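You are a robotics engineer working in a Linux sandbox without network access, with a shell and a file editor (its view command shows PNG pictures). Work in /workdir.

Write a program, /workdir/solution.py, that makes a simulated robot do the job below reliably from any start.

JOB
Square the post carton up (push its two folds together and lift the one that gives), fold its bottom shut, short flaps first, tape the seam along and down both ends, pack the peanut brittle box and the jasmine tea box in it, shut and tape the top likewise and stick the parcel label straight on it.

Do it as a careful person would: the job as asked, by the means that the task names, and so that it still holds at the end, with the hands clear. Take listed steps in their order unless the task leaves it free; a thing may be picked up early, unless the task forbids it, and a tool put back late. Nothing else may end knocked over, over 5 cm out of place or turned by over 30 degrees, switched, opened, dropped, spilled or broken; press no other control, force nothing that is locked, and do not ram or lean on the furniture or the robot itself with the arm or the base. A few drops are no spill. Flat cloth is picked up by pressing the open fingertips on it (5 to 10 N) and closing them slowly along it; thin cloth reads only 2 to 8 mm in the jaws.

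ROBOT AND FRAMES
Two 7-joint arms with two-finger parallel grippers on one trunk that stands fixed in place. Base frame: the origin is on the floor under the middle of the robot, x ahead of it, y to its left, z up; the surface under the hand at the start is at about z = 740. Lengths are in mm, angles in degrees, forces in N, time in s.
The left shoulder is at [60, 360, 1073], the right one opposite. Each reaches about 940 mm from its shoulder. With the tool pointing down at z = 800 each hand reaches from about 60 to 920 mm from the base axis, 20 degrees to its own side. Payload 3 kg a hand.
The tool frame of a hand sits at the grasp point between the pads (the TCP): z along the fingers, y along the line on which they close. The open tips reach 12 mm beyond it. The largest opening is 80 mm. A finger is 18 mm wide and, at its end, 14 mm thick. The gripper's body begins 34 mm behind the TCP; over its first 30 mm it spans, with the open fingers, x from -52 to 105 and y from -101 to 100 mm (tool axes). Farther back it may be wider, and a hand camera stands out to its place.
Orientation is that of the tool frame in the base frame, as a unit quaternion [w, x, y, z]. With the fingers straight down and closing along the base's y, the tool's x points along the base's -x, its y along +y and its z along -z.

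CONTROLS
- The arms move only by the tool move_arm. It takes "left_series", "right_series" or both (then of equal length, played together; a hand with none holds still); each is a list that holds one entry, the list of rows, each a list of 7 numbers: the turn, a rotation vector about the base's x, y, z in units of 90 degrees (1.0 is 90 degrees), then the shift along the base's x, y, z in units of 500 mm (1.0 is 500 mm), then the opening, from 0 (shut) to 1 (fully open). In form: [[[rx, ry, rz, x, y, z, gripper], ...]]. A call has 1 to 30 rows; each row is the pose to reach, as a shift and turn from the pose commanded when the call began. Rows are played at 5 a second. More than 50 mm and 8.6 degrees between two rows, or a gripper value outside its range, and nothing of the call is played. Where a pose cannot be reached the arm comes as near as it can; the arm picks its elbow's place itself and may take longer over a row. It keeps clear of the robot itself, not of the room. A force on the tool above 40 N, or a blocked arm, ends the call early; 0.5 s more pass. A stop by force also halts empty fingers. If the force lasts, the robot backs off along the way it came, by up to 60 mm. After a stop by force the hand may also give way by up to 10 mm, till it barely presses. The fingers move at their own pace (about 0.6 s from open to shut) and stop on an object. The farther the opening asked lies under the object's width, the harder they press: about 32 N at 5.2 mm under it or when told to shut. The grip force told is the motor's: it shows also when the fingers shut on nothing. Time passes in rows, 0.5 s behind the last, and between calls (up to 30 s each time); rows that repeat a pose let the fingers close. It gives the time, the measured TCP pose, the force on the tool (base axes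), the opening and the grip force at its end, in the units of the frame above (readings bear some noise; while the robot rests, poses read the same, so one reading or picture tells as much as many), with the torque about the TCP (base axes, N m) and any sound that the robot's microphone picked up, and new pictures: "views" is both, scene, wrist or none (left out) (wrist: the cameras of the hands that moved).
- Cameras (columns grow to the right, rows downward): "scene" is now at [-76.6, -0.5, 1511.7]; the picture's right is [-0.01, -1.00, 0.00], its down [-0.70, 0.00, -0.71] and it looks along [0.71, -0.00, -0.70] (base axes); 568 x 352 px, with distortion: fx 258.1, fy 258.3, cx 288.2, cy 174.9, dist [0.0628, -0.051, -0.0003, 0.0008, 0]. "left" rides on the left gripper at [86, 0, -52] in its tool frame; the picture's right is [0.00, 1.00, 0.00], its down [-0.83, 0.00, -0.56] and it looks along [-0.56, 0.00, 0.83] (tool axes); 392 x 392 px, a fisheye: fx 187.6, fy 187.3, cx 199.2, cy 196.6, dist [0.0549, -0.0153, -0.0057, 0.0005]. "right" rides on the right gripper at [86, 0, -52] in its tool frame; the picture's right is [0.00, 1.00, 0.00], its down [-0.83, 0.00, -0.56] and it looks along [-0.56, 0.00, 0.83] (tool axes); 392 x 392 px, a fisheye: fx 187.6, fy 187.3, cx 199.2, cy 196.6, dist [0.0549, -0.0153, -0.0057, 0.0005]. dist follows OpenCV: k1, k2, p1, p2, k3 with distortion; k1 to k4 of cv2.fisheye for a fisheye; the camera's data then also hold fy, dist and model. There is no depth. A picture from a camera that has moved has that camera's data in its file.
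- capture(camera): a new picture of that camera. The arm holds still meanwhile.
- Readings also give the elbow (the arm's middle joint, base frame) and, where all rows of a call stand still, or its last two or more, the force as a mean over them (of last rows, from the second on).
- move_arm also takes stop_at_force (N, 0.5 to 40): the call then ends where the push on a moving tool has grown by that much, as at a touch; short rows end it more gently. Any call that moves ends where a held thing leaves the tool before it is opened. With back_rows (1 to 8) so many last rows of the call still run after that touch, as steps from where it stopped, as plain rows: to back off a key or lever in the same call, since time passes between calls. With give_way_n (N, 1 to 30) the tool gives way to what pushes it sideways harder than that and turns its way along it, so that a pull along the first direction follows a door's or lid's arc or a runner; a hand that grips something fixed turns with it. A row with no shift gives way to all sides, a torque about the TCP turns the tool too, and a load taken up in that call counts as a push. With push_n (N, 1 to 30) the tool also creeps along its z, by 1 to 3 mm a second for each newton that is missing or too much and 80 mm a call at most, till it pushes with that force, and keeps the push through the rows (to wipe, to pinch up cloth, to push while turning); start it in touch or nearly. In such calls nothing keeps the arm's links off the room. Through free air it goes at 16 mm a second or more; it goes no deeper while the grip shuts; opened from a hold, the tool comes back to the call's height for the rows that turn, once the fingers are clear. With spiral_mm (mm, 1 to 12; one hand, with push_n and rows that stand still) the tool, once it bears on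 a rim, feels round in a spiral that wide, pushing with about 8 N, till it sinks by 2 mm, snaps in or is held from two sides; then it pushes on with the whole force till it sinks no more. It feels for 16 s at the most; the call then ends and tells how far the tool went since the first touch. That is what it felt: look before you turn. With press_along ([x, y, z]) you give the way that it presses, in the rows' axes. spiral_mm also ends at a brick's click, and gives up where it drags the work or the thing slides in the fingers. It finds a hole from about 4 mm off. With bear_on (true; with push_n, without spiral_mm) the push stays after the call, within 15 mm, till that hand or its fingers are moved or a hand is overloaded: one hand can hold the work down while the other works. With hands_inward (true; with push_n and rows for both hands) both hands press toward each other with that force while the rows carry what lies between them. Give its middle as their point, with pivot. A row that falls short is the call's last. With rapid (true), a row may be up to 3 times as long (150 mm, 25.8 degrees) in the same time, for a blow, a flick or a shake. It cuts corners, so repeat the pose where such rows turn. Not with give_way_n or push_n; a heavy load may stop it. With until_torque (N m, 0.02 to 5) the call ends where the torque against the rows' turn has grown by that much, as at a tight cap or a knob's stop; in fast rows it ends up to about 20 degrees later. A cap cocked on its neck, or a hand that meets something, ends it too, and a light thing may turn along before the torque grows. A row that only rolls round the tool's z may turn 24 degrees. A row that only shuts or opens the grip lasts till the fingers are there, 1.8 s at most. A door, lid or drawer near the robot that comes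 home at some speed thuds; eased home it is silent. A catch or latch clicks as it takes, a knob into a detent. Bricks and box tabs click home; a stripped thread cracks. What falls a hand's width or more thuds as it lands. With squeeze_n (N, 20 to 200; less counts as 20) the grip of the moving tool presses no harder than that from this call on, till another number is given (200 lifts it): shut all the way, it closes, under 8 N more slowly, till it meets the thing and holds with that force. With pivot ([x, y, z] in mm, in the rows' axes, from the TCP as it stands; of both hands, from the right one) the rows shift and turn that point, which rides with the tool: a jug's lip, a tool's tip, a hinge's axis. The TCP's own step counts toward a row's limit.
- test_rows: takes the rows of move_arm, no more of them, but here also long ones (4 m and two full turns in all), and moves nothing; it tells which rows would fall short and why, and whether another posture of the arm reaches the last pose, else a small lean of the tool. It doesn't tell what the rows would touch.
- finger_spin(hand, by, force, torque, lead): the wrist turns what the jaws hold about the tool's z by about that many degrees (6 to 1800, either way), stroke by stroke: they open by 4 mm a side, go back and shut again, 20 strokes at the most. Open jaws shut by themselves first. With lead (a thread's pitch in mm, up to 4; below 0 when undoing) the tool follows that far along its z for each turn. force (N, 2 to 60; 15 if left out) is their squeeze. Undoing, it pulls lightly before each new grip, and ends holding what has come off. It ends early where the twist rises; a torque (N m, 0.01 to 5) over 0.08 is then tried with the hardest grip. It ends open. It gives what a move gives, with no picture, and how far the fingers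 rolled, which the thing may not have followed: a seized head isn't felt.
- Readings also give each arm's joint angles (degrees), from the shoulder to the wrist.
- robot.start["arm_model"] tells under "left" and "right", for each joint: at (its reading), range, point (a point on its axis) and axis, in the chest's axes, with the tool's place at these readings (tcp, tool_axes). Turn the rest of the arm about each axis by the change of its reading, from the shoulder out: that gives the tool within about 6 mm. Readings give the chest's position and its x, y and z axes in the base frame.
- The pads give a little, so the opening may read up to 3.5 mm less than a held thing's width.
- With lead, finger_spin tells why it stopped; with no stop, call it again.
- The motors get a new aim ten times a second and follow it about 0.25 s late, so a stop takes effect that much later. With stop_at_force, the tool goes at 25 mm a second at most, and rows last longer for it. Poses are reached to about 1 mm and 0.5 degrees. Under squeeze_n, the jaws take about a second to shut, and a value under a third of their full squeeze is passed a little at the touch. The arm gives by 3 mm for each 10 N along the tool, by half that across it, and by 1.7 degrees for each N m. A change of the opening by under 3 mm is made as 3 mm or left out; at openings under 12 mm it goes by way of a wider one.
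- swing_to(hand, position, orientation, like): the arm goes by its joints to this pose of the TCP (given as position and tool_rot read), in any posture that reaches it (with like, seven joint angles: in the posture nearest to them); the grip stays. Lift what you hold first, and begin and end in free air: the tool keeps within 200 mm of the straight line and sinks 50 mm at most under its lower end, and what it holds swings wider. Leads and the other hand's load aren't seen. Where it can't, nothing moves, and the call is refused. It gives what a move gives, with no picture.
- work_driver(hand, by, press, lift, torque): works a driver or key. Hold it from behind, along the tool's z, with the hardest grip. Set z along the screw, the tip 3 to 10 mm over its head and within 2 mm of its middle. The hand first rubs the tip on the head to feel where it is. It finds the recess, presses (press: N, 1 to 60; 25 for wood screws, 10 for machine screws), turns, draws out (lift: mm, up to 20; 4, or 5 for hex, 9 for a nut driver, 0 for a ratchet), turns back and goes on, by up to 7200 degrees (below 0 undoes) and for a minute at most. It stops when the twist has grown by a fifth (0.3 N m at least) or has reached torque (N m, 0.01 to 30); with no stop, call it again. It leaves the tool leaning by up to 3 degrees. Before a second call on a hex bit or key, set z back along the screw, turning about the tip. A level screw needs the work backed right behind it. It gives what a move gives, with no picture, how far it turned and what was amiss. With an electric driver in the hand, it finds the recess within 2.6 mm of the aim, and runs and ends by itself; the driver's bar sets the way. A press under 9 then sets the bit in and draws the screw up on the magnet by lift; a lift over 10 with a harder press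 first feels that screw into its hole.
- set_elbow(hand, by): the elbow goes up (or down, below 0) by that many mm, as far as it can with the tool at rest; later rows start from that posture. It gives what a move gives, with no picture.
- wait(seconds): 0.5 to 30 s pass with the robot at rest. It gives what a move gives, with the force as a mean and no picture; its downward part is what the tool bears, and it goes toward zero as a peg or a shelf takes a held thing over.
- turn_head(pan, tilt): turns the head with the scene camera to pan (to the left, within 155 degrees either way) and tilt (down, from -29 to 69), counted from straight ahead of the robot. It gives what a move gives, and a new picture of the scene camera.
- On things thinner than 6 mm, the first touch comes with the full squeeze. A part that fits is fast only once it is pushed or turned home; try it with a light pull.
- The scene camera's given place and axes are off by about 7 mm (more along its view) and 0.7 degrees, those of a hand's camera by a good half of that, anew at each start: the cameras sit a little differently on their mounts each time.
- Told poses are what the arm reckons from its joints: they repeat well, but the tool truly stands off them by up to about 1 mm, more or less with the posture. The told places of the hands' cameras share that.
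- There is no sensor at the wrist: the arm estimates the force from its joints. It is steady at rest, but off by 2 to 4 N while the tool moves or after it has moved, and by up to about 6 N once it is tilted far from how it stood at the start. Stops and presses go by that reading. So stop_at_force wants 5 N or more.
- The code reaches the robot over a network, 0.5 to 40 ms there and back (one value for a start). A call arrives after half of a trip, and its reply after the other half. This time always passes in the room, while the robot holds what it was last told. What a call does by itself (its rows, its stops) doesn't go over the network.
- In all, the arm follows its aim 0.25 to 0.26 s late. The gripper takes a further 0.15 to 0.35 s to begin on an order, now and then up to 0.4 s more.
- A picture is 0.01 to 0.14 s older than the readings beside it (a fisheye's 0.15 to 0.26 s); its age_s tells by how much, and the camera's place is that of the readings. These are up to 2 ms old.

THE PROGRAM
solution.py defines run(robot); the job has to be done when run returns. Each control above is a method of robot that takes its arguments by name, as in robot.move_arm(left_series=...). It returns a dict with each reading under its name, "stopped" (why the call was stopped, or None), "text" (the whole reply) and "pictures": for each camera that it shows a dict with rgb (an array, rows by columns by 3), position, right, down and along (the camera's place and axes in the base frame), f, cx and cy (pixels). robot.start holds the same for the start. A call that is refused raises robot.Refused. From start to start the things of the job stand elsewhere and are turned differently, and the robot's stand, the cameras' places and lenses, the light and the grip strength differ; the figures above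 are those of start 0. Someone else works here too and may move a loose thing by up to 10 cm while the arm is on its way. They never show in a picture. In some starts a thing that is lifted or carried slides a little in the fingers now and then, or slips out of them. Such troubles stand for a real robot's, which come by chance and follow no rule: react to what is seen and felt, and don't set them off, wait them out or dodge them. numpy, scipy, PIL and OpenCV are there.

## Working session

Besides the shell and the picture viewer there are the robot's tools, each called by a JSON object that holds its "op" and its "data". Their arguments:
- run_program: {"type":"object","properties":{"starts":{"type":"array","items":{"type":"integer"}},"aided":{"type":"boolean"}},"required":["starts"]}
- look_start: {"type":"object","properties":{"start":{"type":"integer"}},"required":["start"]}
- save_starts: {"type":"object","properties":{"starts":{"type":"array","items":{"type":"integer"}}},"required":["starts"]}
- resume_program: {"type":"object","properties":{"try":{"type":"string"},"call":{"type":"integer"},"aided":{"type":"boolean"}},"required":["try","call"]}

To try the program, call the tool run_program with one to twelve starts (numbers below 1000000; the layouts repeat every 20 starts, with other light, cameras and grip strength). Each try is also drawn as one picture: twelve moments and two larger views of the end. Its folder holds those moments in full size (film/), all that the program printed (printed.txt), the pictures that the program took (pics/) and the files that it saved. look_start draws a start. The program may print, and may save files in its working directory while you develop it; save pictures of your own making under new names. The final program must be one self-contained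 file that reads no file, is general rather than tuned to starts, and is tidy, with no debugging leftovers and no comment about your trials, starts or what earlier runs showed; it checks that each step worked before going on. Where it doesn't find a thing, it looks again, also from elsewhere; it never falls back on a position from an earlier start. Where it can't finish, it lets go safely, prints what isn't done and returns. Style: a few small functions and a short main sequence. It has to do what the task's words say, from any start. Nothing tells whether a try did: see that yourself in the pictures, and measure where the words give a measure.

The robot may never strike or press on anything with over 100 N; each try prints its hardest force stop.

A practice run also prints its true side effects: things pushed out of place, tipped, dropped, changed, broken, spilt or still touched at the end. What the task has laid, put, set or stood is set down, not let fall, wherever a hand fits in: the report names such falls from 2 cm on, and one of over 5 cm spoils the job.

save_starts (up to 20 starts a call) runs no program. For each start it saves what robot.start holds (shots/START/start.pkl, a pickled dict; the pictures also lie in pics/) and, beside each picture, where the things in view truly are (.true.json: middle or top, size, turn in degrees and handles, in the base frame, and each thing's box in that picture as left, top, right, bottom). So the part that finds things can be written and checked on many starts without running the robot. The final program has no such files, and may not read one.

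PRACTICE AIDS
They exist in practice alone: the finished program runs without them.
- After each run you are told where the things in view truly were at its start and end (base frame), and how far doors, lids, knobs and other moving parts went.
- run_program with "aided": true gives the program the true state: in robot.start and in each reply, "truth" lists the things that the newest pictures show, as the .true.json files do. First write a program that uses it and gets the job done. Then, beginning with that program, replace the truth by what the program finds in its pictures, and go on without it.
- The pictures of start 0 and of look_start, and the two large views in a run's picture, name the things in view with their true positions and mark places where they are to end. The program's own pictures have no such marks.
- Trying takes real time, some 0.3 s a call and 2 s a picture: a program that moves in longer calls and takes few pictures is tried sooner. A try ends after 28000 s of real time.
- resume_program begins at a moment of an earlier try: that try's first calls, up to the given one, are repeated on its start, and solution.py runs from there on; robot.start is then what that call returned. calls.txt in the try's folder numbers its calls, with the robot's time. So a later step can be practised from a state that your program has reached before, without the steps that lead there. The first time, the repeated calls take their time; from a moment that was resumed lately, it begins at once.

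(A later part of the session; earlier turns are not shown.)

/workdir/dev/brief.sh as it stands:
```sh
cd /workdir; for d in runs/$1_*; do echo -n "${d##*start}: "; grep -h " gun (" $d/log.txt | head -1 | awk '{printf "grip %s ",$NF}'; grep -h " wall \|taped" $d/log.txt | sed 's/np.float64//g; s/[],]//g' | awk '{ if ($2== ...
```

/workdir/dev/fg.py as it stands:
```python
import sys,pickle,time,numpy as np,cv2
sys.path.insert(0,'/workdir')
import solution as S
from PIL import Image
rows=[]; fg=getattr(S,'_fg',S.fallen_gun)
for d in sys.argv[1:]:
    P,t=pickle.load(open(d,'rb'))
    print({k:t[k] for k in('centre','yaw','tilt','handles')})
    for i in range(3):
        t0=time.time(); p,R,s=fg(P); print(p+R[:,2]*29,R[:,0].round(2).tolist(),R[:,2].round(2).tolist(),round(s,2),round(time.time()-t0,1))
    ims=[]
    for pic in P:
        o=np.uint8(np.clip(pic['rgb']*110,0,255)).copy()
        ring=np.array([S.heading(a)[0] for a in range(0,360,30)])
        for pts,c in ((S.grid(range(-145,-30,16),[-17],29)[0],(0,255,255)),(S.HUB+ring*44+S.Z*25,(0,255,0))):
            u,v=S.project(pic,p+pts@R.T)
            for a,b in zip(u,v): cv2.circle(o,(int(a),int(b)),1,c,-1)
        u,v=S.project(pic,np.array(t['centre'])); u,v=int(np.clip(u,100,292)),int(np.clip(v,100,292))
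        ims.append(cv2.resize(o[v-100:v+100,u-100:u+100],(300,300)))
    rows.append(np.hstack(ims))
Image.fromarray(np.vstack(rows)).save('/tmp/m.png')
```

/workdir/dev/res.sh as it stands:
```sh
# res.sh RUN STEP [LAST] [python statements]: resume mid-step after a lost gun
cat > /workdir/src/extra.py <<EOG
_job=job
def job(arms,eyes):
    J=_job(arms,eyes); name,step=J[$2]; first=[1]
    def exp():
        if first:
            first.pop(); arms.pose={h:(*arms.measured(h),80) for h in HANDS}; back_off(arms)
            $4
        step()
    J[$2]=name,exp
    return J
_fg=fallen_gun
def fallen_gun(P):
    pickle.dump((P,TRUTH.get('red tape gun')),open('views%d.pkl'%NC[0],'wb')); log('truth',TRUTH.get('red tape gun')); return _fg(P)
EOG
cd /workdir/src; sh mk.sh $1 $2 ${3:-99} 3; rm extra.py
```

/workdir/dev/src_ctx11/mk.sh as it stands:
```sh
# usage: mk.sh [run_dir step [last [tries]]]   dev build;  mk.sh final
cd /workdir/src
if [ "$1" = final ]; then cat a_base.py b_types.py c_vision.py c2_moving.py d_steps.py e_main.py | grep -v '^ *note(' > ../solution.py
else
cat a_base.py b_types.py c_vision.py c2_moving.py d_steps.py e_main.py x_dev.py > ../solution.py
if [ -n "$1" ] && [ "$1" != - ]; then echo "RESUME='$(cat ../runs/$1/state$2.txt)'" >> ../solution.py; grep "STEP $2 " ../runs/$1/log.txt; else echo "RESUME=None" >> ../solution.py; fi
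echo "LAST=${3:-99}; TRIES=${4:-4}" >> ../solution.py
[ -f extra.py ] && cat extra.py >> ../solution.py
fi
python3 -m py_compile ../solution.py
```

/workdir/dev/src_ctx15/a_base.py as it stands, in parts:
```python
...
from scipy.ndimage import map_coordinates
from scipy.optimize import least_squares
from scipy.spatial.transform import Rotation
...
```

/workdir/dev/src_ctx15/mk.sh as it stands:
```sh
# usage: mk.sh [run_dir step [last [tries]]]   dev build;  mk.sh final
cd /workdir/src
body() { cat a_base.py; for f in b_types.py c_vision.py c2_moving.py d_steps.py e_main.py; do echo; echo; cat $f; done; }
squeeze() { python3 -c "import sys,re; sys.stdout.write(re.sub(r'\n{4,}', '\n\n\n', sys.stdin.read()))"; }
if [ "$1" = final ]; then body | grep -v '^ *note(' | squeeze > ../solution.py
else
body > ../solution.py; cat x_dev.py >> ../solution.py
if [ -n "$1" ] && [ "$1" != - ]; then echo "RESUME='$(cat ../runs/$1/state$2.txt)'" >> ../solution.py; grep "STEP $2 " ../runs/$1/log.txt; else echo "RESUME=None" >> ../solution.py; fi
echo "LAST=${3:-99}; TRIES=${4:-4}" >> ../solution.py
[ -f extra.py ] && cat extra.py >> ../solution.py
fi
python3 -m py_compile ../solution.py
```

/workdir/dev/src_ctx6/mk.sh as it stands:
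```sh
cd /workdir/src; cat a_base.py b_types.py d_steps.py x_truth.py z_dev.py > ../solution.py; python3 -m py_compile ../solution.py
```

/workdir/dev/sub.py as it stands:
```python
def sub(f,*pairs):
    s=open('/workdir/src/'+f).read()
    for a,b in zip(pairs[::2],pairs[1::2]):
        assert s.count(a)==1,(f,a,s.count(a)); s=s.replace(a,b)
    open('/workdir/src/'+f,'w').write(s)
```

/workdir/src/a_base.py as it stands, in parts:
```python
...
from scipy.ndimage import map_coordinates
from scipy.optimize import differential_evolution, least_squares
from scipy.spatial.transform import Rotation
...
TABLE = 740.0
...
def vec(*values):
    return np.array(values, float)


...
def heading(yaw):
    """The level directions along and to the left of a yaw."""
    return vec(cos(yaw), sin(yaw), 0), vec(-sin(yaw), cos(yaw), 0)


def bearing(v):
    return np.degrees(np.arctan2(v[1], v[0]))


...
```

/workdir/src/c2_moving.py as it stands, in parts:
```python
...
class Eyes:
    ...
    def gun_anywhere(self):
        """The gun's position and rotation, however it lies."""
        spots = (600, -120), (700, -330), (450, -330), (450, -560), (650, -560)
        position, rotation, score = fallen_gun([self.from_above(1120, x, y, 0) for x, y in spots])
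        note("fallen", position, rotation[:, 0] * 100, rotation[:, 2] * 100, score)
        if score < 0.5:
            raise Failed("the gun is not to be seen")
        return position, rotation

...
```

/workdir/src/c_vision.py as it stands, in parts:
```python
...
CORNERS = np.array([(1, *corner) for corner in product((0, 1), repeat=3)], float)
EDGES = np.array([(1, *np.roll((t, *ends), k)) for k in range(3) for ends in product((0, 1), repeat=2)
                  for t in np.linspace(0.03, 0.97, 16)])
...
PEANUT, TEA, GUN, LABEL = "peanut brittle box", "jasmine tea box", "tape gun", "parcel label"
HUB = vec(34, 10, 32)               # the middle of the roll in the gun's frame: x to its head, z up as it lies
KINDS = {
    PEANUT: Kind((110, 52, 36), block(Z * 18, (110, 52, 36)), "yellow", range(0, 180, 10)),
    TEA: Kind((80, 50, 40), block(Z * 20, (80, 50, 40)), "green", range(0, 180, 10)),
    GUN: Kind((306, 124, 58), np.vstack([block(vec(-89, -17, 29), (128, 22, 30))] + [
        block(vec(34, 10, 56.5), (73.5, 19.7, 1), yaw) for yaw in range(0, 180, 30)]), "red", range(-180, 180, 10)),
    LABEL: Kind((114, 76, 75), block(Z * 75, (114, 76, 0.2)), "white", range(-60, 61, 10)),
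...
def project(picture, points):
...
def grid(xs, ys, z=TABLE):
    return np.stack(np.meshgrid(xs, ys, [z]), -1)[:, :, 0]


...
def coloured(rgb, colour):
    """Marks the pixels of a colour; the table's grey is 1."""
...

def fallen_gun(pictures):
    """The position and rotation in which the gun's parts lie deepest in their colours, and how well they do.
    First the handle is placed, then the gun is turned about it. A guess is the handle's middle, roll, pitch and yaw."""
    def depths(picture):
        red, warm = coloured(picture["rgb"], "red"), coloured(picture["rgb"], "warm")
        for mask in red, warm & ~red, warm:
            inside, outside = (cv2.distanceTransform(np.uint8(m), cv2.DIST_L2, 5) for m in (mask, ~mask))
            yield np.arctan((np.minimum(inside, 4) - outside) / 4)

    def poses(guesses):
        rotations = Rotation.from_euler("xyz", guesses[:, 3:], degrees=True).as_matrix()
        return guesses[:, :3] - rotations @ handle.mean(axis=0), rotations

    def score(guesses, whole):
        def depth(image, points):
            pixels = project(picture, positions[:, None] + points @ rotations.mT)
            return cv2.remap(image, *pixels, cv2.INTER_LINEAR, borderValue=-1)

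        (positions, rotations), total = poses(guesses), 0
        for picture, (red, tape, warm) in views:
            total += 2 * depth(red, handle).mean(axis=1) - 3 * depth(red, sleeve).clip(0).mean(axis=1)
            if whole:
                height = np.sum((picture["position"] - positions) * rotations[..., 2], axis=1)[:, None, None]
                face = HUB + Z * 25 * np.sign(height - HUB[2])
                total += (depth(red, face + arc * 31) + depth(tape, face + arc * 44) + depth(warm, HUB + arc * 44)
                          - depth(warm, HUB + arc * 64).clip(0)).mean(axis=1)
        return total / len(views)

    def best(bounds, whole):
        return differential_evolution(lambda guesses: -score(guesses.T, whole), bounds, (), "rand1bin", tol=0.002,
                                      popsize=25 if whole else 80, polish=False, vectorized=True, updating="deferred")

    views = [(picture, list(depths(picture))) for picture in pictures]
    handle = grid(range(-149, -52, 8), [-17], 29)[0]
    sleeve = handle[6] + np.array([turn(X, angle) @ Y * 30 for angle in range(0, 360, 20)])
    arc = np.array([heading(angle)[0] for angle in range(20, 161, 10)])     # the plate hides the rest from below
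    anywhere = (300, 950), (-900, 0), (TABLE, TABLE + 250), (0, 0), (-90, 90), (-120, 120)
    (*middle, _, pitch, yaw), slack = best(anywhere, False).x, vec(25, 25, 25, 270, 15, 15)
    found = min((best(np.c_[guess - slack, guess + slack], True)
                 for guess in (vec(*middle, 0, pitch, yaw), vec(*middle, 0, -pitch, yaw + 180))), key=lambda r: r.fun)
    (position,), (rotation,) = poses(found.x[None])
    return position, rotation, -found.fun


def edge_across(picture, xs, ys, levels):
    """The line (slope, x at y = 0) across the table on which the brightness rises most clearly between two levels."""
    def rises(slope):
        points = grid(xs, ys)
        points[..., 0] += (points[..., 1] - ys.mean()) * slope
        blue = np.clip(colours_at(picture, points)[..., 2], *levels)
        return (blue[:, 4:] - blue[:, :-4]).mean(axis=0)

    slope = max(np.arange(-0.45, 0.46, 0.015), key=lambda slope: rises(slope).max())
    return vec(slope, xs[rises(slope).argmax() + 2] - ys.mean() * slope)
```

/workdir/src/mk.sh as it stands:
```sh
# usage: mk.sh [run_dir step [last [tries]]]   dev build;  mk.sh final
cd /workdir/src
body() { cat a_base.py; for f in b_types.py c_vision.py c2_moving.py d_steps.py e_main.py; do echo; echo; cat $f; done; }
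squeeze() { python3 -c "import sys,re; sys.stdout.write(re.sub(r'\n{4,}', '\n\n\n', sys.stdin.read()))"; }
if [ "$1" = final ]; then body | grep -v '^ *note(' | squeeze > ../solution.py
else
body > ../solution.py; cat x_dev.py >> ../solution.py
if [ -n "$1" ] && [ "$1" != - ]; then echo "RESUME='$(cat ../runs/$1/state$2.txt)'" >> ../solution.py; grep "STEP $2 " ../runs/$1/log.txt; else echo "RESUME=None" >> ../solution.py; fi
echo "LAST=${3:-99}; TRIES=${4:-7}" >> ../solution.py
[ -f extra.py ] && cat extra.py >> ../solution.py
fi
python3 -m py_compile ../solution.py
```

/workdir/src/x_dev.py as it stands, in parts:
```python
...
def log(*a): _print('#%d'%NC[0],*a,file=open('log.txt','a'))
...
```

View /tmp/m.png

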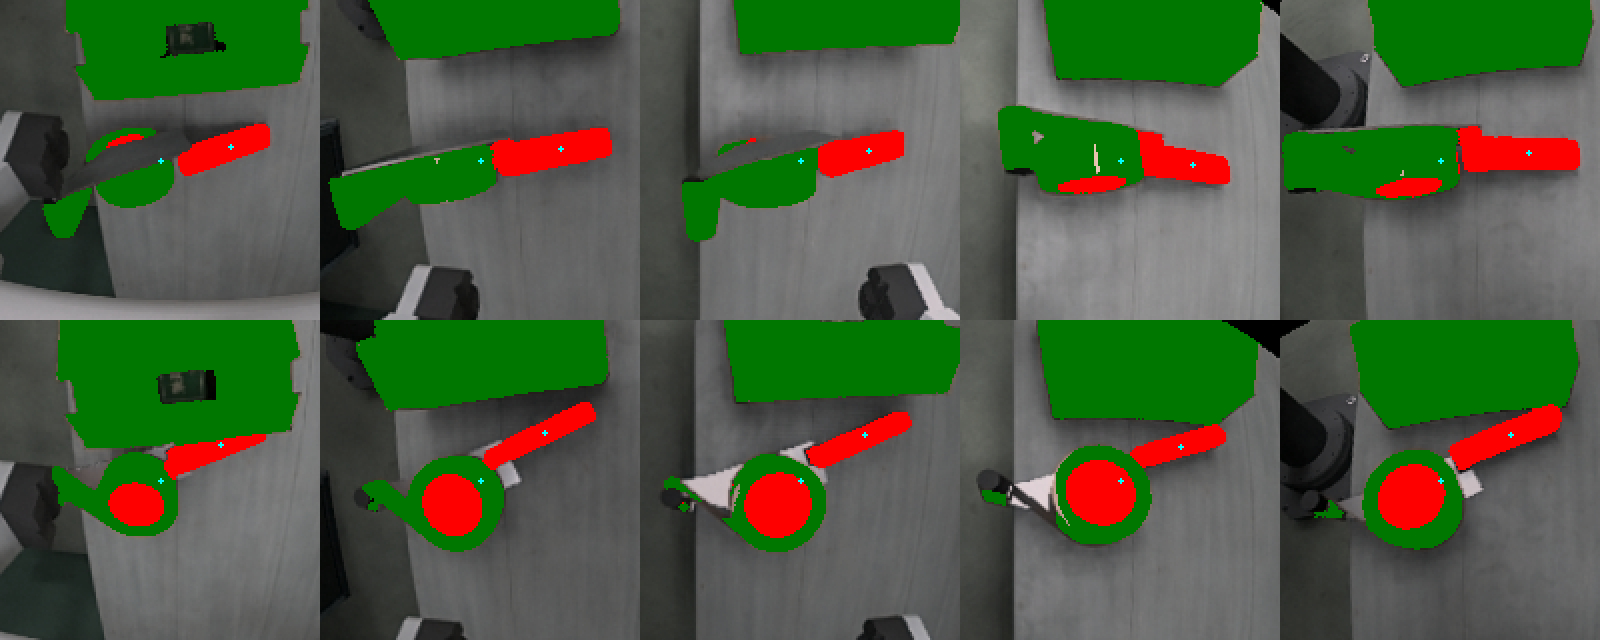

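```bash
cd /workdir/dev; python3 - <<'EOF'
s=open('/workdir/src/c_vision.py').read()
a=s.index('def fallen_gun'); b=s.index('def edge_across')
s=s[:a]+'''def fallen_gun(pictures):
    """The position and rotation in which the gun's parts stray least from their colours, and by how much they do.
    First the handle is placed, then the gun is turned about it. A guess is the handle's middle, roll, pitch and yaw."""
    def distances(picture):
        red, warm = coloured(picture["rgb"], "red"), coloured(picture["rgb"], "warm")
        return [np.arctan(cv2.distanceTransform(np.uint8(~mask), cv2.DIST_L2, 5) / 4) for mask in (red, warm)]

    def poses(guesses):
        rotations = Rotation.from_euler("xyz", guesses[:, 3:], degrees=True).as_matrix()
        return guesses[:, :3] - rotations @ handle.mean(axis=0), rotations

    def cost(guesses, whole):
        def stray(image, points):
            pixels = project(picture, positions[:, None] + points @ rotations.mT)
            return cv2.remap(image, *pixels, cv2.INTER_LINEAR, borderValue=1).mean(axis=1)

        (positions, rotations), total = poses(guesses.T), 0
        for picture, (red, warm) in views:
            total += stray(red, handle)
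            if whole:
                height = np.sum((picture["position"] - positions) * rotations[..., 2], axis=1)[:, None, None]
                face = Z * 25 * np.sign(height - HUB[2])
                total += (stray(red, HUB + arc * 37 + face) + sum(stray(warm, HUB + arc * 50 + f) for f in (face, -face))) / 4
        return total / len(views)

    def best(bounds, whole):
        return differential_evolution(cost, bounds, (whole,), "rand1bin", 300, 20 if whole else 50, atol=0.001,
                                      polish=False, vectorized=True, updating="deferred")

    views = [(picture, distances(picture)) for picture in pictures]
    handle = (EDGES @ KINDS[GUN].blocks[0])[::5]
    arc = np.array([heading(angle)[0] for angle in range(20, 161, 20)])     # the plate hides the rest from below
    anywhere = (300, 950), (-900, 0), (TABLE, TABLE + 250), (0, 0), (-90, 90), (-120, 120)
    (*middle, _, pitch, yaw), slack = best(anywhere, False).x, vec(25, 25, 25, 270, 20, 20)
    found = min((best(np.c_[guess - slack, guess + slack], True)
                 for guess in (vec(*middle, 0, pitch, yaw), vec(*middle, 0, -pitch, yaw + 180))), key=lambda r: r.fun)
    (position,), (rotation,) = poses(found.x[None])
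    return position, rotation, found.fun


'''+s[b:]
open('/workdir/src/c_vision.py','w').write(s)
EOF
cd ../src; sh mk.sh; cd ..;  python3 dev/fg.py runs/137_start239/views40*.pkl runs/137_start239/views43*.pkl runs/13[45]_*/views.pkl
```

```text
{'centre': [556.0, -448.0, 789.0], 'yaw': -174.0, 'tilt': 90, 'handles': [[649.0, -438.0, 772.0]]}
[ 554.  -444.1  800.8] [-0.89, -0.06, 0.45] [0.09, -0.99, 0.05] 0.26 1.1
[ 554.3 -442.5  801.2] [-0.89, -0.04, 0.45] [0.09, -0.99, 0.09] 0.25 1.2
[ 554.6 -442.4  801.5] [-0.89, -0.04, 0.45] [0.1, -0.99, 0.11] 0.25 1.1
{'centre': [556.0, -497.0, 767.0], 'yaw': 174.0, 'tilt': 176, 'handles': [[648.0, -524.0, 761.0]]}
[ 632.1 -538.1  737.1] [0.68, -0.62, -0.4] [0.33, -0.23, 0.92] 0.71 1.4
[ 633.2 -539.6  734.4] [0.66, -0.62, -0.43] [0.34, -0.26, 0.9] 0.71 1.5
[ 634.2 -540.2  742.9] [0.68, -0.64, -0.37] [0.35, -0.17, 0.92] 0.71 1.4
{'centre': [566.0, -416.0, 769.0], 'yaw': -155.0, 'tilt': 0, 'handles': [[644.0, -361.0, 769.0]]}
[ 628.  -360.   756.5] [0.79, 0.51, -0.35] [0.62, -0.67, 0.42] 0.25 1.6
[ 627.6 -360.4  755.2] [0.78, 0.5, -0.37] [0.62, -0.67, 0.41] 0.25 1.5
[ 627.3 -360.9  754.7] [0.78, 0.5, -0.38] [0.62, -0.67, 0.41] 0.25 1.6
{'centre': [537.0, -416.0, 807.0], 'yaw': -63.0, 'tilt': 33, 'handles': [[486.0, -350.0, 852.0]]}
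[ 484.8 -359.1  824.9] [-0.77, 0.6, 0.22] [0.17, 0.51, -0.84] 0.28 1.5
[ 485.3 -357.7  821.2] [-0.75, 0.63, 0.21] [0.2, 0.52, -0.83] 0.28 1.5
[ 485.1 -358.5  823.1] [-0.76, 0.61, 0.22] [0.17, 0.52, -0.84] 0.28 1.6
```

```bash
cd /workdir/dev; python3 - <<'EOF'
s=open('/workdir/src/c_vision.py').read()
a=s.index('    def cost(guesses, whole)'); b=s.index('    def best(bounds')
s=s[:a]+'''    def cost(guesses, whole):
        def stray(image, points):
            pixels = project(picture, positions[:, None] + points @ rotations.mT)
            return cv2.remap(image, *pixels, cv2.INTER_LINEAR, borderValue=1).mean(axis=1)

        (positions, rotations), total = poses(guesses.T), 0
        for picture, (red, warm, other) in views:
            eye = (picture["position"] - positions)[:, None] @ rotations
            beside, face = np.cross(X, eye / norm(eye, axis=2, keepdims=True)) * 30, Z * 25 * np.sign(eye - HUB)
            total += stray(red, handle) + sum(stray(other, handle[::4] + b) for b in (beside, -beside))
            if whole:
                total += stray(red, HUB + arc * 37 + face) / 4
                total += sum(stray(warm, HUB + arc * 50 + f) for f in (face, -face)) / 4
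        return total / len(views)

'''+s[b:]
s=s.replace("for mask in (red, warm)]","for mask in (red, warm, ~red)]").replace('''sum(stray(other, handle[::4] + b) for b in (beside, -beside))''','''sum(stray(other, grid(range(-140, -69, 14), [-17], 29)[0] + b) for b in (beside, -beside))''')
open('/workdir/src/c_vision.py','w').write(s)
EOF
sed -i 's/range(3)/range(5)/' fg.py; cd ../src; sh mk.sh; cd ..;  python3 dev/fg.py runs/137_start239/views40*.pkl runs/137_start239/views43*.pkl runs/13[45]_*/views.pkl
```

```text
{'centre': [556.0, -448.0, 789.0], 'yaw': -174.0, 'tilt': 90, 'handles': [[649.0, -438.0, 772.0]]}
[ 554.  -443.   801.4] [-0.89, -0.05, 0.45] [0.1, -0.99, 0.09] 0.26 2.0
[ 554.4 -443.8  801.2] [-0.89, -0.05, 0.45] [0.09, -0.99, 0.06] 0.25 1.9
[ 554.6 -444.   801.7] [-0.89, -0.06, 0.45] [0.09, -0.99, 0.05] 0.26 1.9
[ 554.1 -442.9  800.4] [-0.9, -0.05, 0.44] [0.1, -0.99, 0.08] 0.26 2.1
[ 554.9 -443.1  802.3] [-0.89, -0.05, 0.46] [0.09, -0.99, 0.07] 0.25 2.0
{'centre': [556.0, -497.0, 767.0], 'yaw': 174.0, 'tilt': 176, 'handles': [[648.0, -524.0, 761.0]]}
[ 633.9 -538.3  739.6] [0.66, -0.63, -0.41] [0.34, -0.23, 0.91] 0.71 1.7
[ 634.8 -539.3  743.1] [0.68, -0.64, -0.37] [0.34, -0.18, 0.92] 0.71 1.6
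[ 636.5 -538.6  738. ] [0.68, -0.61, -0.4] [0.31, -0.26, 0.92] 0.71 1.5
[ 634.2 -537.9  738.5] [0.68, -0.61, -0.41] [0.34, -0.24, 0.91] 0.71 1.6
[ 635.6 -538.1  741.5] [0.68, -0.62, -0.4] [0.33, -0.23, 0.92] 0.71 1.8
{'centre': [566.0, -416.0, 769.0], 'yaw': -155.0, 'tilt': 0, 'handles': [[644.0, -361.0, 769.0]]}
[ 562.5 -414.4  765. ] [-0.92, -0.4, -0.04] [-0.06, 0.05, 1.0] 0.16 2.3
[ 562.5 -414.1  765.6] [-0.92, -0.4, -0.05] [-0.06, 0.03, 1.0] 0.16 2.0
[ 562.5 -414.3  766.1] [-0.92, -0.4, -0.04] [-0.07, 0.06, 1.0] 0.16 2.3
[ 562.5 -413.7  765.7] [-0.92, -0.4, -0.03] [-0.06, 0.07, 1.0] 0.16 2.1
[ 562.4 -414.4  765.2] [-0.92, -0.4, -0.04] [-0.06, 0.04, 1.0] 0.16 2.1
{'centre': [537.0, -416.0, 807.0], 'yaw': -63.0, 'tilt': 33, 'handles': [[486.0, -350.0, 852.0]]}
[ 559.5 -461.1  796.1] [0.58, -0.77, -0.26] [0.68, 0.64, -0.36] 0.48 2.2
[ 559.7 -461.   793.5] [0.58, -0.76, -0.28] [0.66, 0.64, -0.39] 0.48 2.5
[ 531.1 -417.5  797.7] [0.35, -0.8, -0.48] [0.46, -0.29, 0.84] 0.05 2.7
[ 560.9 -461.2  799.1] [0.59, -0.77, -0.25] [0.66, 0.63, -0.41] 0.48 2.7
[ 530.8 -417.4  797.1] [0.35, -0.8, -0.49] [0.45, -0.31, 0.84] 0.05 2.7
```

```bash
cd /workdir/dev; python3 - <<'EOF'
s=open('/workdir/src/c_vision.py').read()
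a=s.index('def fallen_gun'); b=s.index('def edge_across')
s=s[:a]+'''def fallen_gun(pictures):
    """The position and rotation in which the gun's parts stray least from their colours, and by how much they do.
    A guess is the handle's middle, roll, pitch and yaw; the first ones join points that look red from all sides."""
    def distances(picture):
        red, warm = coloured(picture["rgb"], "red"), coloured(picture["rgb"], "warm")
        return [np.arctan(cv2.distanceTransform(np.uint8(~mask), cv2.DIST_L2, 5) / 4) for mask in (red, warm)]

    def stray(picture, image, points):
        return cv2.remap(image, *project(picture, points), cv2.INTER_LINEAR, borderValue=1)

    def poses(guesses):
        rotations = Rotation.from_euler("xyz", guesses[:, 3:], degrees=True).as_matrix()
        return guesses[:, :3] - rotations @ handle.mean(axis=0), rotations

    def costs(guesses):
        (positions, rotations), total = poses(guesses), 0
        for picture, red, warm in views:
            face = Z * 25 * np.sign((picture["position"] - positions)[:, None] @ rotations - HUB)
            for image, points, weight in ((red, handle, 4), (red, HUB + arc * 37 + face, 1),
                                          (warm, HUB + arc * 50 + face, 1), (warm, HUB + arc * 50 - face, 1)):
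                total += weight * stray(picture, image, positions[:, None] + points @ rotations.mT).mean(axis=1)
        return total / len(views)

    views, random = [(picture, *distances(picture)) for picture in pictures], np.random.default_rng()
    handle = (EDGES @ KINDS[GUN].blocks[0])[::5]
    arc = np.array([heading(angle)[0] for angle in range(20, 161, 20)])     # the plate hides the rest from below
    space = np.vstack([grid(np.arange(300, 950, 8), np.arange(-900, 0, 8), TABLE + z) for z in range(10, 250, 8)])
    reddest = sum(stray(picture, red, space) for picture, red, _ in views).argsort(axis=None)[:600]
    ends, fronts = random.choice(space.reshape(-1, 3)[reddest], (2, 30000))
    ways = fronts - ends
    guesses = np.c_[ends + ways / 2, random.uniform(0, 360, len(ways)),
                    bearing((norm(ways[:, :2], axis=1), -ways[:, 2])), bearing(ways.T)]
    guesses = guesses[abs(norm(ways, axis=1) - 90).argsort()[:8000]]
    for spread in np.geomspace(10, 0.5, 25):
        best = guesses[costs(guesses).argsort()[:25]]
        guesses = np.vstack([best, random.normal(best.repeat(20, axis=0), spread)])
    (position,), (rotation,) = poses(guesses[:1])
    return position, rotation, costs(guesses[:1])[0]


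'''+s[b:]
open('/workdir/src/c_vision.py','w').write(s)
from sub import sub
sub('a_base.py','import differential_evolution, least_squares','import least_squares')
EOF
cd ../src; sh mk.sh; cd ..;  python3 dev/fg.py runs/137_start239/views40*.pkl runs/137_start239/views43*.pkl runs/13[45]_*/views.pkl
```

```text
{'centre': [556.0, -448.0, 789.0], 'yaw': -174.0, 'tilt': 90, 'handles': [[649.0, -438.0, 772.0]]}
[ 554.2 -443.9  800.4] [-0.89, -0.06, 0.45] [0.1, -0.99, 0.06] 1.02 0.6
[ 554.5 -443.2  800.9] [-0.89, -0.05, 0.45] [0.1, -0.99, 0.09] 1.02 0.6
[ 554.1 -443.3  800.5] [-0.89, -0.05, 0.45] [0.1, -0.99, 0.07] 1.02 0.6
[ 553.6 -443.6  801. ] [-0.89, -0.06, 0.45] [0.1, -0.99, 0.07] 1.02 0.6
[ 554.2 -442.9  801.3] [-0.89, -0.05, 0.45] [0.09, -0.99, 0.09] 1.02 0.6
{'centre': [556.0, -497.0, 767.0], 'yaw': 174.0, 'tilt': 176, 'handles': [[648.0, -524.0, 761.0]]}
[ 553.  -496.4  767.8] [-0.99, 0.1, 0.07] [-0.05, 0.14, -0.99] 2.15 0.6
[ 553.  -496.7  768.2] [-0.99, 0.1, 0.07] [-0.06, 0.14, -0.99] 2.15 0.7
[ 552.9 -496.3  768.3] [-0.99, 0.1, 0.07] [-0.06, 0.13, -0.99] 2.15 0.6
[ 553.2 -496.3  768.1] [-0.99, 0.1, 0.07] [-0.06, 0.14, -0.99] 2.15 0.6
[ 553.1 -496.6  768.4] [-0.99, 0.09, 0.07] [-0.06, 0.14, -0.99] 2.15 0.6
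{'centre': [566.0, -416.0, 769.0], 'yaw': -155.0, 'tilt': 0, 'handles': [[644.0, -361.0, 769.0]]}
[ 562.7 -414.6  765.5] [-0.91, -0.4, -0.05] [-0.07, 0.04, 1.0] 0.64 0.6
[ 562.6 -413.9  765.9] [-0.92, -0.4, -0.03] [-0.06, 0.06, 1.0] 0.64 0.7
[ 562.7 -414.2  766.1] [-0.91, -0.4, -0.05] [-0.07, 0.05, 1.0] 0.64 0.7
[ 562.7 -414.4  766. ] [-0.91, -0.4, -0.04] [-0.06, 0.04, 1.0] 0.64 0.7
[ 562.7 -413.9  766.6] [-0.92, -0.4, -0.04] [-0.07, 0.06, 1.0] 0.64 0.7
{'centre': [537.0, -416.0, 807.0], 'yaw': -63.0, 'tilt': 33, 'handles': [[486.0, -350.0, 852.0]]}
[ 531.4 -417.7  798.1] [0.36, -0.8, -0.48] [0.46, -0.3, 0.84] 0.21 0.7
[ 531.7 -417.6  798.7] [0.36, -0.8, -0.48] [0.46, -0.3, 0.84] 0.21 0.7
[ 531.5 -417.3  798.3] [0.35, -0.8, -0.48] [0.44, -0.31, 0.84] 0.21 0.7
[ 531.1 -417.7  798. ] [0.35, -0.8, -0.48] [0.45, -0.31, 0.84] 0.21 0.8
[ 531.5 -417.5  798.1] [0.35, -0.8, -0.48] [0.45, -0.31, 0.84] 0.21 0.8
```

```bash
cd /workdir/dev; python3 - <<'EOF'
from sub import sub
sub('c2_moving.py','position, rotation, score = fallen_gun','position, rotation, stray = fallen_gun','''rotation[:, 2] * 100, score)
        if score < 0.5:''','''rotation[:, 2] * 100, stray)
        if stray > 3.5:''')
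EOF
sh res.sh 133_start239 13 14 "eyes.box=eyes.box.folded(left=45,right=45,near=85,far=85); eyes.standing()"
```

```text
#377 STEP 13 shut and tape the top
```

{"op": "resume_program", "data": {"try": "133_start239", "call": 505, "aided": true}}

```text
start 239: the program ran to its end; ended at 1328 s after 148 calls; force stops 0; side effects: none; picture: runs/138_start239/film.png
truly, at the start (base frame, mm): post carton middle [642.0, -225.0, 742.0], turned -90.0 degrees; peanut brittle box middle [614.0, 32.0, 758.0], turned -96.0 degrees; post carton inside top [597.0, -225.0, 818.0], turned -90.0 degrees; jasmine tea box middle [525.0, 179.0, 760.0], turned 162.0 degrees; parcel label middle [717.0, 30.0, 815.0], turned -90.0 degrees; post carton back bottom flap middle [553.0, -375.0, 751.0], turned to 0.0 degrees (shut 90.0, open 0.0); post carton back wall middle [642.0, -375.0, 751.0], turned to 178.0 degrees (shut 90.0, open 0.0); label feeder middle [743.0, 30.0, 777.0], turned -90.0 degrees; post carton back top flap middle [731.0, -375.0, 751.0], turned to 0.0 degrees (shut 90.0, open 0.0); post carton front bottom flap middle [553.0, -225.0, 742.0], turned to 0.0 degrees (shut 90.0, open 0.0); post carton left bottom flap middle [557.0, -190.0, 748.0], turned to 0.0 degrees (shut 90.0, open 0.0); red tape gun middle [651.0, -636.0, 769.0], turned 10.0 degrees; post carton left wall middle [642.0, -190.0, 748.0], turned to 2.0 degrees (shut 90.0, open 0.0); post carton front top flap middle [731.0, -225.0, 742.0], turned to 0.0 degrees (shut 90.0, open 0.0); post carton left top flap middle [727.0, -190.0, 748.0], turned to 0.0 degrees (shut 90.0, open 0.0)
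truly, at the end (base frame, mm): post carton middle [608.0, -315.0, 792.0], turned -173.0 degrees; parcel label middle [717.0, 30.0, 815.0], turned -90.0 degrees; red tape gun middle [652.0, -636.0, 769.0], turned 10.0 degrees; post carton front top flap middle [603.0, -277.0, 843.0], turned to 90.2 degrees (shut 90.0, open 0.0)
truly, parts that move: post carton back bottom flap turns from 90 (shut) to 0 (open) degrees: 0 at the start, 0 to 90 on the way, 90 at the end; post carton back wall turns from 90 (shut) to 0 (open) degrees: 178 at the start, 90.1 to 178 on the way, 90.2 at the end; post carton back top flap turns from 90 (shut) to 0 (open) degrees: 0 at the start, 0 to 90.3 on the way, 90.3 at the end; post carton front bottom flap turns from 90 (shut) to 0 (open) degrees: 0 at the start, 0 to 90 on the way, 90 at the end; post carton left bottom flap turns from 90 (shut) to 0 (open) degrees: 0 at the start, 0 to 89.7 on the way, 89.7 at the end; post carton left wall turns from 90 (shut) to 0 (open) degrees: 2 at the start, 2 to 89.9 on the way, 89.8 at the end; post carton front top flap turns from 90 (shut) to 0 (open) degrees: 0 at the start, 0 to 90.3 on the way, 90.2 at the end; post carton left top flap turns from 90 (shut) to 0 (open) degrees: 0 at the start, 0 to 90 on the way, 90 at the end
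#525 DONE 1327.9
```

```bash
cd /workdir; sed "s/'name': 'red tape gun', //; s/'size': \[[^]]*\], //; s/, 'foot_top.*//; s/np.float64//g" runs/138_start239/log.txt | cut -c1-200
```

```text
#377 STEP 13 shut and tape the top
#387   see card fish [ 591.7 -239.2    5.7   90.3   50.1   50.9   84.4   84.3] 0.99 [[601.0, -315.0, -174.0], 52, 53, 87, 87]
#391   see red fish [ 515.7 -503.4   69.1] 0.42 [ 556. -448. -174.]
#404 truth {'centre': [556.0, -448.0, 789.0], 'yaw': -174.0, 'tilt': 90
#404 fallen [ 551.8 -415.4  798.2] [-89.6  -6.1  44. ] [  9.5 -99.4   5.6] 0.98415005
#404 ease [(73.30500780873663), (25.594869882677955)] -0.896423847837112
#404 drag [ 520.  -450.2  806. ] 82.49893266220562
#417   see red fish [ 575.1 -557.4 -177.7] 0.15 [ 555. -521. -178.]
#430 truth {'centre': [555.0, -521.0, 767.0], 'yaw': -178.0, 'tilt': 176
#430 fallen [ 553.7 -524.8  797.3] [-99.6  -4.3   8.4] [ -8.7   7.8 -99.3] 2.0307055
#430 ease [(100.68467349954051), (2.569584006545938)] 0.08098333239182111
#441 nose 1028.1
#447   see red fish [ 598.2 -638.7  -40.5] 0.99 [ 599. -638.  -40.]
#449   see red fish [ 597.9 -638.9  -40.4] 0.99 [ 599. -638.  -40.]
#460   see red fish [ 650.9 -637.2    9.3] 0.97 [ 652. -636.   10.]
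#464   see card fish [ 592.1 -239.1    5.7   90.1   50.2   51.1   84.1   83.4] 0.99 [[601.0, -315.0, -174.0], 52, 53, 87, 87]
#472   see card fish [ 592.  -239.4    6.    90.    90.    90.    90.    89.9] 1.00 [[601.0, -316.0, -174.0], 90, 90, 90, 90]
#476   see red fish [ 651.3 -637.     9.3] 0.98 [ 652. -636.   10.]
#482 gun (array([-32.1,  18.2,   1.2]), 90) 21.8 37.5
#485 sag 39.111111111111114 0.894588082205172
#498 wall -124.73556184874603
#504 gun (array([-33.8,  17.9,   0.6]), 0) 21.8 37.1
#515   see card fish [ 597.3 -238.7    7.    90.1   90.    90.    90.    89.9] 0.84 [[608.0, -315.0, -173.0], 90, 90, 90, 90]
#518 taped -1 [2.81, 2.77, 2.7, 2.57, 2.42, 2.28, 2.04, 1.76, 1.58, 1.5]
#521 taped 1 [2.89, 2.88, 2.81, 2.72, 2.54, 2.35, 2.18, 1.82, 1.65, 1.57]
#521 STEP 14 put the gun back
#525   see red fish [ 651.  -637.3    9.8] 0.97 [ 652. -636.   10.]
#525 DONE 1327.9
```

```bash
cd /workdir/dev; cat > lg.sh <<'EOF'
cd /workdir; sed "s/'name': 'red tape gun', //; s/'size': \[[^]]*\], //; s/, 'foot_top.*//; s/np.float64//g" runs/$1_*/log.txt | cut -c1-170
EOF
sh res.sh 133_start249 13 14 "eyes.box=eyes.box.folded(left=45,right=45,near=85,far=85)"; tail -2 ../runs/134_start239/calls.txt
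```

```text
#367 STEP 13 shut and tape the top
522 1037.9 s move_arm
523 1038.0 s capture
```

{"op": "resume_program", "data": {"try": "133_start249", "call": 446, "aided": true}}

```text
start 249: the program ran to its end; ended at 1719 s after 473 calls; force stops 3, the hardest at 40 N; side effects: none; picture: runs/139_start249/film.png
truly, at the start (base frame, mm): post carton middle [569.0, -109.0, 742.0], turned -100.0 degrees; peanut brittle box middle [418.0, 150.0, 758.0], turned 177.0 degrees; post carton inside top [525.0, -101.0, 818.0], turned -100.0 degrees; jasmine tea box middle [502.0, 292.0, 760.0], turned -157.0 degrees; parcel label middle [584.0, 135.0, 815.0], turned -94.0 degrees; post carton back wall middle [542.0, -256.0, 751.0], turned to 178.0 degrees (shut 90.0, open 0.0); post carton back bottom flap middle [455.0, -241.0, 751.0], turned to 0.0 degrees (shut 90.0, open 0.0); post carton back top flap middle [630.0, -272.0, 751.0], turned to 0.0 degrees (shut 90.0, open 0.0); post carton left wall middle [575.0, -74.0, 748.0], turned to 2.0 degrees (shut 90.0, open 0.0); post carton front bottom flap middle [482.0, -93.0, 742.0], turned to 0.0 degrees (shut 90.0, open 0.0); post carton front top flap middle [656.0, -125.0, 742.0], turned to 0.0 degrees (shut 90.0, open 0.0); red tape gun middle [499.0, -435.0, 769.0], turned -6.0 degrees; post carton left bottom flap middle [492.0, -59.0, 748.0], turned to 0.0 degrees (shut 90.0, open 0.0); label feeder middle [609.0, 134.0, 777.0], turned -94.0 degrees; post carton left top flap middle [659.0, -90.0, 748.0], turned to 0.0 degrees (shut 90.0, open 0.0); leaflet middle [824.0, -150.0, 873.0], turned -92.0 degrees
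truly, at the end (base frame, mm): post carton middle [551.0, -292.0, 792.0], turned -168.0 degrees; jasmine tea box middle [535.0, -219.0, 799.0], turned -78.0 degrees; parcel label middle [584.0, 135.0, 815.0], turned -94.0 degrees; post carton front top flap middle [544.0, -262.0, 866.0], turned to 52.6 degrees (shut 90.0, open 0.0); red tape gun middle [649.0, -639.0, 767.0], turned -163.0 degrees; post carton right top flap middle [462.0, -233.0, 841.0], turned to 87.2 degrees (shut 90.0, open 0.0)
truly, parts that move: post carton back wall turns from 90 (shut) to 0 (open) degrees: 178 at the start, 90.1 to 178 on the way, 90.1 at the end; post carton back bottom flap turns from 90 (shut) to 0 (open) degrees: 0 at the start, 0 to 90 on the way, 90 at the end; post carton back top flap turns from 90 (shut) to 0 (open) degrees: 0 at the start, 0 to 90.3 on the way, 52.5 at the end; post carton left wall turns from 90 (shut) to 0 (open) degrees: 2 at the start, 2 to 89.9 on the way, 89.9 at the end; post carton front bottom flap turns from 90 (shut) to 0 (open) degrees: 0 at the start, 0 to 0 on the way, 0 at the end; post carton front top flap turns from 90 (shut) to 0 (open) degrees: 0 at the start, 0 to 90.3 on the way, 52.6 at the end; post carton left bottom flap turns from 90 (shut) to 0 (open) degrees: 0 at the start, 0 to 0 on the way, 0 at the end; post carton left top flap turns from 90 (shut) to 0 (open) degrees: 0 at the start, 0 to 87.2 on the way, 87.2 at the end
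#526 Backing off: the gun does not come to lie flat
#682 Backing off: the gun does not come to lie flat
#838 Backing off: the gun does not come to lie flat
#840 NOT DONE shut and tape the top
```

```bash
sh /workdir/dev/lg.sh 139
```

```text
#367 STEP 13 shut and tape the top
#376   see red fish [ 538.1 -463.9 -139.8] 0.14 [ 585. -410. -167.]
#389 truth {'centre': [585.0, -410.0, 789.0], 'yaw': -167.0, 'tilt': 90
#389 fallen [ 578.5 -378.5  796.7] [-89.  -16.4  42.6] [ 21.6 -97.3   7.7] 1.0227654
#389 ease [(-74.22895253161457), (-74.22895253161457)] -0.9013020400639524
#389 drag [ 551.2 -416.8  804.6] 72.60802427683512
#402   see red fish [ 540.4 -513.6   41.7] 0.29 [ 594. -473. -154.]
#415 truth {'centre': [594.0, -473.0, 767.0], 'yaw': -154.0, 'tilt': 176
#415 fallen [ 607.5 -455.7  800.8] [-83.1 -39.2  39.4] [ -7.1 -62.9 -77.5] 2.3290226
#415 ease [(-58.39751918045365), (-74.36111858009295)] -0.49467803497952245
#415 drag [ 571.4 -482.4  784.4] 92.46515908008098
#426   see red fish [ 559.7 -589.5  -31.6] 0.29 [ 630. -588. -154.]
#439 truth {'centre': [630.0, -588.0, 767.0], 'yaw': -154.0, 'tilt': 176
#439 fallen [ 634.9 -595.9  788. ] [-87.5 -47.8   7.8] [ -7.   -3.5 -99.7] 1.8724868
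#439 ease [(-25.42827858607896), (-26.68444366114778)] 0.00298797887322471
#439 drag [ 598.2 -604.5  758.8] 119.17988399718254
#452   see red fish [ 571.9 -620.7  -36.2] 0.29 [ 641. -621. -153.]
#465 truth {'centre': [641.0, -621.0, 767.0], 'yaw': -153.0, 'tilt': 176
#465 fallen [ 643.6 -629.   791.3] [-87.6 -47.7   6.8] [-10.    4.2 -99.4] 1.7069906
#465 ease [(-19.635797485760072), (-24.916026598103485)] 0.08461991803715802
#465 drag [ 605.9 -635.1  762.6] 134.29765152540207
#478   see red fish [ 573.8 -631.2  -30.1] 0.30 [ 644. -628. -152.]
#491 truth {'centre': [644.0, -628.0, 767.0], 'yaw': -152.0, 'tilt': 176
#491 fallen [ 647.7 -633.4  793.6] [-87.6 -47.2   9.5] [-10.5  -0.6 -99.4] 1.7410271
#491 ease [(-14.840919961299306), (-24.71508316588597)] 0.044535839711402014
#491 drag [ 609.8 -640.8  765.5] 136.23435366507042
#504   see red fish [ 579.5 -626.1  -45. ] 0.30 [ 646. -631. -152.]
#517 truth {'centre': [646.0, -631.0, 767.0], 'yaw': -152.0, 'tilt': 176
#517 fallen [ 649.4 -638.7  791. ] [-88.1 -46.9   6.5] [-12.3   9.5 -98.8] 1.7185789
#517 ease [(-12.398525628815094), (-25.126524053837443)] 0.1410457229721784
#517 drag [ 611.  -642.8  763. ] 137.07999137941624
#526 Backing off: the gun does not come to lie flat
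#530   see red fish [ 576.7 -648.2  -12.6] 0.29 [ 647. -634. -152.]
#543 truth {'centre': [647.0, -634.0, 767.0], 'yaw': -152.0, 'tilt': 176
#543 fallen [ 650.8 -640.7  792.4] [-87.7 -47.3   7.7] [-10.7   3.7 -99.4] 1.7240922
#543 ease [(-9.132846537206149), (-24.455112021813648)] 0.08296497953500659
#543 drag [ 612.9 -646.8  764.1] 139.12399977956846
#556   see red fish [ 578.6 -626.8  -38.4] 0.29 [ 647. -629. -153.]
#569 truth {'centre': [647.0, -629.0, 767.0], 'yaw': -153.0, 'tilt': 176
#569 fallen [ 650.1 -638.2  790.3] [-87.9 -47.4   5.4] [ -9.2   5.7 -99.4] 1.7497772
#569 ease [(-12.201969717780315), (-24.630059662889835)] 0.09329836685329784
#569 drag [ 612.5 -643.7  761.3] 136.84385991995717
#582   see red fish [ 576.  -625.7  -36.3] 0.30 [ 646. -627. -154.]
#595 truth {'centre': [646.0, -627.0, 767.0], 'yaw': -154.0, 'tilt': 176
#595 fallen [ 649.1 -634.2  792. ] [-89.1 -44.7   7.6] [-11.5   6.2 -99.1] 1.7426573
#595 ease [(-13.374856715227992), (-26.46880083780286)] 0.10647751741547845
#595 drag [ 610.8 -638.5  763.9] 133.80159802833415
#608   see red fish [ 578.4 -629.2  -38.9] 0.29 [ 647. -632. -154.]
#621 truth {'centre': [647.0, -632.0, 767.0], 'yaw': -154.0, 'tilt': 176
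#621 fallen [ 650.7 -638.6  792.1] [-89.3 -44.5   7.2] [-11.2   6.4 -99.2] 1.7597561
#621 ease [(-8.776854120329318), (-26.318398897392)] 0.1071161019423133
#621 drag [ 612.4 -642.7  763.9] 136.14283983260154
#634   see red fish [ 576.1 -634.4  -32.3] 0.32 [ 647. -634. -155.]
#647 truth {'centre': [647.0, -634.0, 767.0], 'yaw': -155.0, 'tilt': 176
#647 fallen [ 650.5 -641.1  790.8] [-89.8 -43.3   7.4] [-10.7   5.3 -99.3] 1.7746586
#647 ease [(-4.506419173943669), (-26.690354481036366)] 0.09369213033012513
#647 drag [ 612.3 -645.2  762.5] 138.15702180111566
#660   see red fish [ 570.9 -634.5  -28.1] 0.31 [ 642. -631. -154.]
#673 truth {'centre': [642.0, -631.0, 767.0], 'yaw': -154.0, 'tilt': 176
#673 fallen [ 644.8 -639.3  791.4] [-89.9 -43.6   5. ] [-10.7  10.6 -98.9] 1.7660927
#673 ease [(-8.195364398561395), (-26.715528723573698)] 0.14190306159862026
#673 drag [ 606.6 -641.8  762.9] 138.9910145409513
#682 Backing off: the gun does not come to lie flat
#686   see red fish [ 577.8 -639.6  -28.4] 0.30 [ 648. -637. -155.]
#699 truth {'centre': [648.0, -637.0, 767.0], 'yaw': -155.0, 'tilt': 176
#699 fallen [ 649.7 -643.7  793.4] [-90.3 -42.4   6.7] [ -9.7   5.1 -99.4] 1.79557
#699 ease [(-2.3124676466662777), (-26.932360074708185)] 0.08731575791427339
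#699 drag [ 611.7 -647.4  764.8] 140.34201567665534
#712   see red fish [ 574.3 -645.   -16. ] 0.30 [ 647. -636. -158.]
#725 truth {'centre': [647.0, -636.0, 767.0], 'yaw': -158.0, 'tilt': 176
#725 fallen [ 649.4 -643.1  793.1] [-92.1 -38.2   7.6] [-10.8   6.3 -99.2] 1.7433434
#725 ease [(-5.436067918270851), (-29.321183415009784)] 0.09896649081899056
#725 drag [ 610.9 -644.9  764.9] 138.74806461348524
#738   see red fish [ 580.9 -629.4  -39.9] 0.29 [ 650. -635. -158.]
#751 truth {'centre': [650.0, -635.0, 767.0], 'yaw': -158.0, 'tilt': 176
#751 fallen [ 652.1 -640.9  793.6] [-92.7 -36.6   8.6] [-10.7   3.7 -99.4] 1.7919693
#751 ease [(-8.771324599536001), (-30.22500591610043)] 0.07335890027576199
#751 drag [ 613.5 -642.9  765.4] 135.57394432648042
#764   see red fish [ 574.3 -629.7  -37. ] 0.29 [ 645. -634. -159.]
#777 truth {'centre': [645.0, -634.0, 767.0], 'yaw': -159.0, 'tilt': 176
#777 fallen [ 646.9 -641.3  793.2] [-92.7 -36.5   7.9] [-10.6   5.2 -99.3] 1.8479675
#777 ease [(-4.040484855652835), (-30.18853602020738)] 0.08676748275033234
#777 drag [ 608.4 -642.8  765. ] 138.62659151301793
#790   see red fish [ 578.1 -627.2  -42.2] 0.29 [ 647. -636. -159.]
#803 truth {'centre': [647.0, -636.0, 767.0], 'yaw': -159.0, 'tilt': 176
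#803 fallen [ 648.8 -641.1  793.6] [-93.3 -34.6   9.3] [-11.4   3.9 -99.3] 1.8418634
#803 ease [(-7.1946120257837265), (-31.1836524045504)] 0.07567432810092782
#803 drag [ 610.  -642.3  765.8] 137.24502720071155
#816   see red fish [ 577.1 -631.6  -36.1] 0.30 [ 647. -637. -160.]
#829 truth {'centre': [647.0, -637.0, 767.0], 'yaw': -160.0, 'tilt': 176
#829 fallen [ 649.  -643.2  793.1] [-93.6 -34.5   7.5] [-10.    5.5 -99.3] 1.8343608
#829 ease [(-8.357932917457333), (-31.17892133744101)] 0.08627742280447018
#829 drag [ 610.6 -643.8  764.8] 138.0769928428257
#838 Backing off: the gun does not come to lie flat
#840 NOT DONE shut and tape the top
```

```bash
cd /workdir; grep -B2 "passed" runs/139_start249/joints.txt | sed 's/ L .* R / R /' | cut -c1-170; python3 dev/fg.py runs/139_start249/views415.pkl | tail -2
```

```text
497 move_arm R [-31, 32, 3, 115, 14, 27, -71] [608, -642, 811] F[-2, 0, 9] w0.0  
498 move_arm R [-31, 31, 3, 117, 14, 26, -72] [599, -640, 811] F[2, -1, 9] w0.0  
499 move_arm R [-31, 32, 3, 116, 14, 26, -71] [602, -640, 811] F[-1, 0, 0] w7.4 stopped in row 1 (right hand): the force on the tool passed  
--
653 move_arm R [-31, 33, 3, 114, 14, 27, -71] [610, -647, 811] F[-1, 0, 6] w0.0  
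654 move_arm R [-31, 31, 3, 117, 15, 26, -72] [600, -641, 811] F[0, -2, 9] w0.0  
655 move_arm R [-31, 32, 3, 117, 14, 26, -71] [601, -641, 812] F[-2, -2, 4] w0.0 stopped in row 1 (right hand): the force on the tool passed  
--
757 move_arm R [-31, 33, 3, 114, 14, 27, -70] [612, -644, 811] F[0, 0, 5] w0.0  
758 move_arm R [-32, 31, 3, 117, 14, 25, -71] [599, -642, 811] F[2, -2, 12] w0.0  
759 move_arm R [-31, 32, 3, 116, 14, 26, -71] [603, -642, 812] F[0, -2, 0] w0.0 stopped in row 1 (right hand): the force on the tool passed  
[ 594.8 -476.3  767.3] [-0.89, -0.45, 0.09] [-0.1, -0.02, -1.0] 2.25 0.6
[ 594.8 -475.4  765.9] [-0.89, -0.45, 0.07] [-0.09, 0.02, -1.0] 2.25 0.7
```

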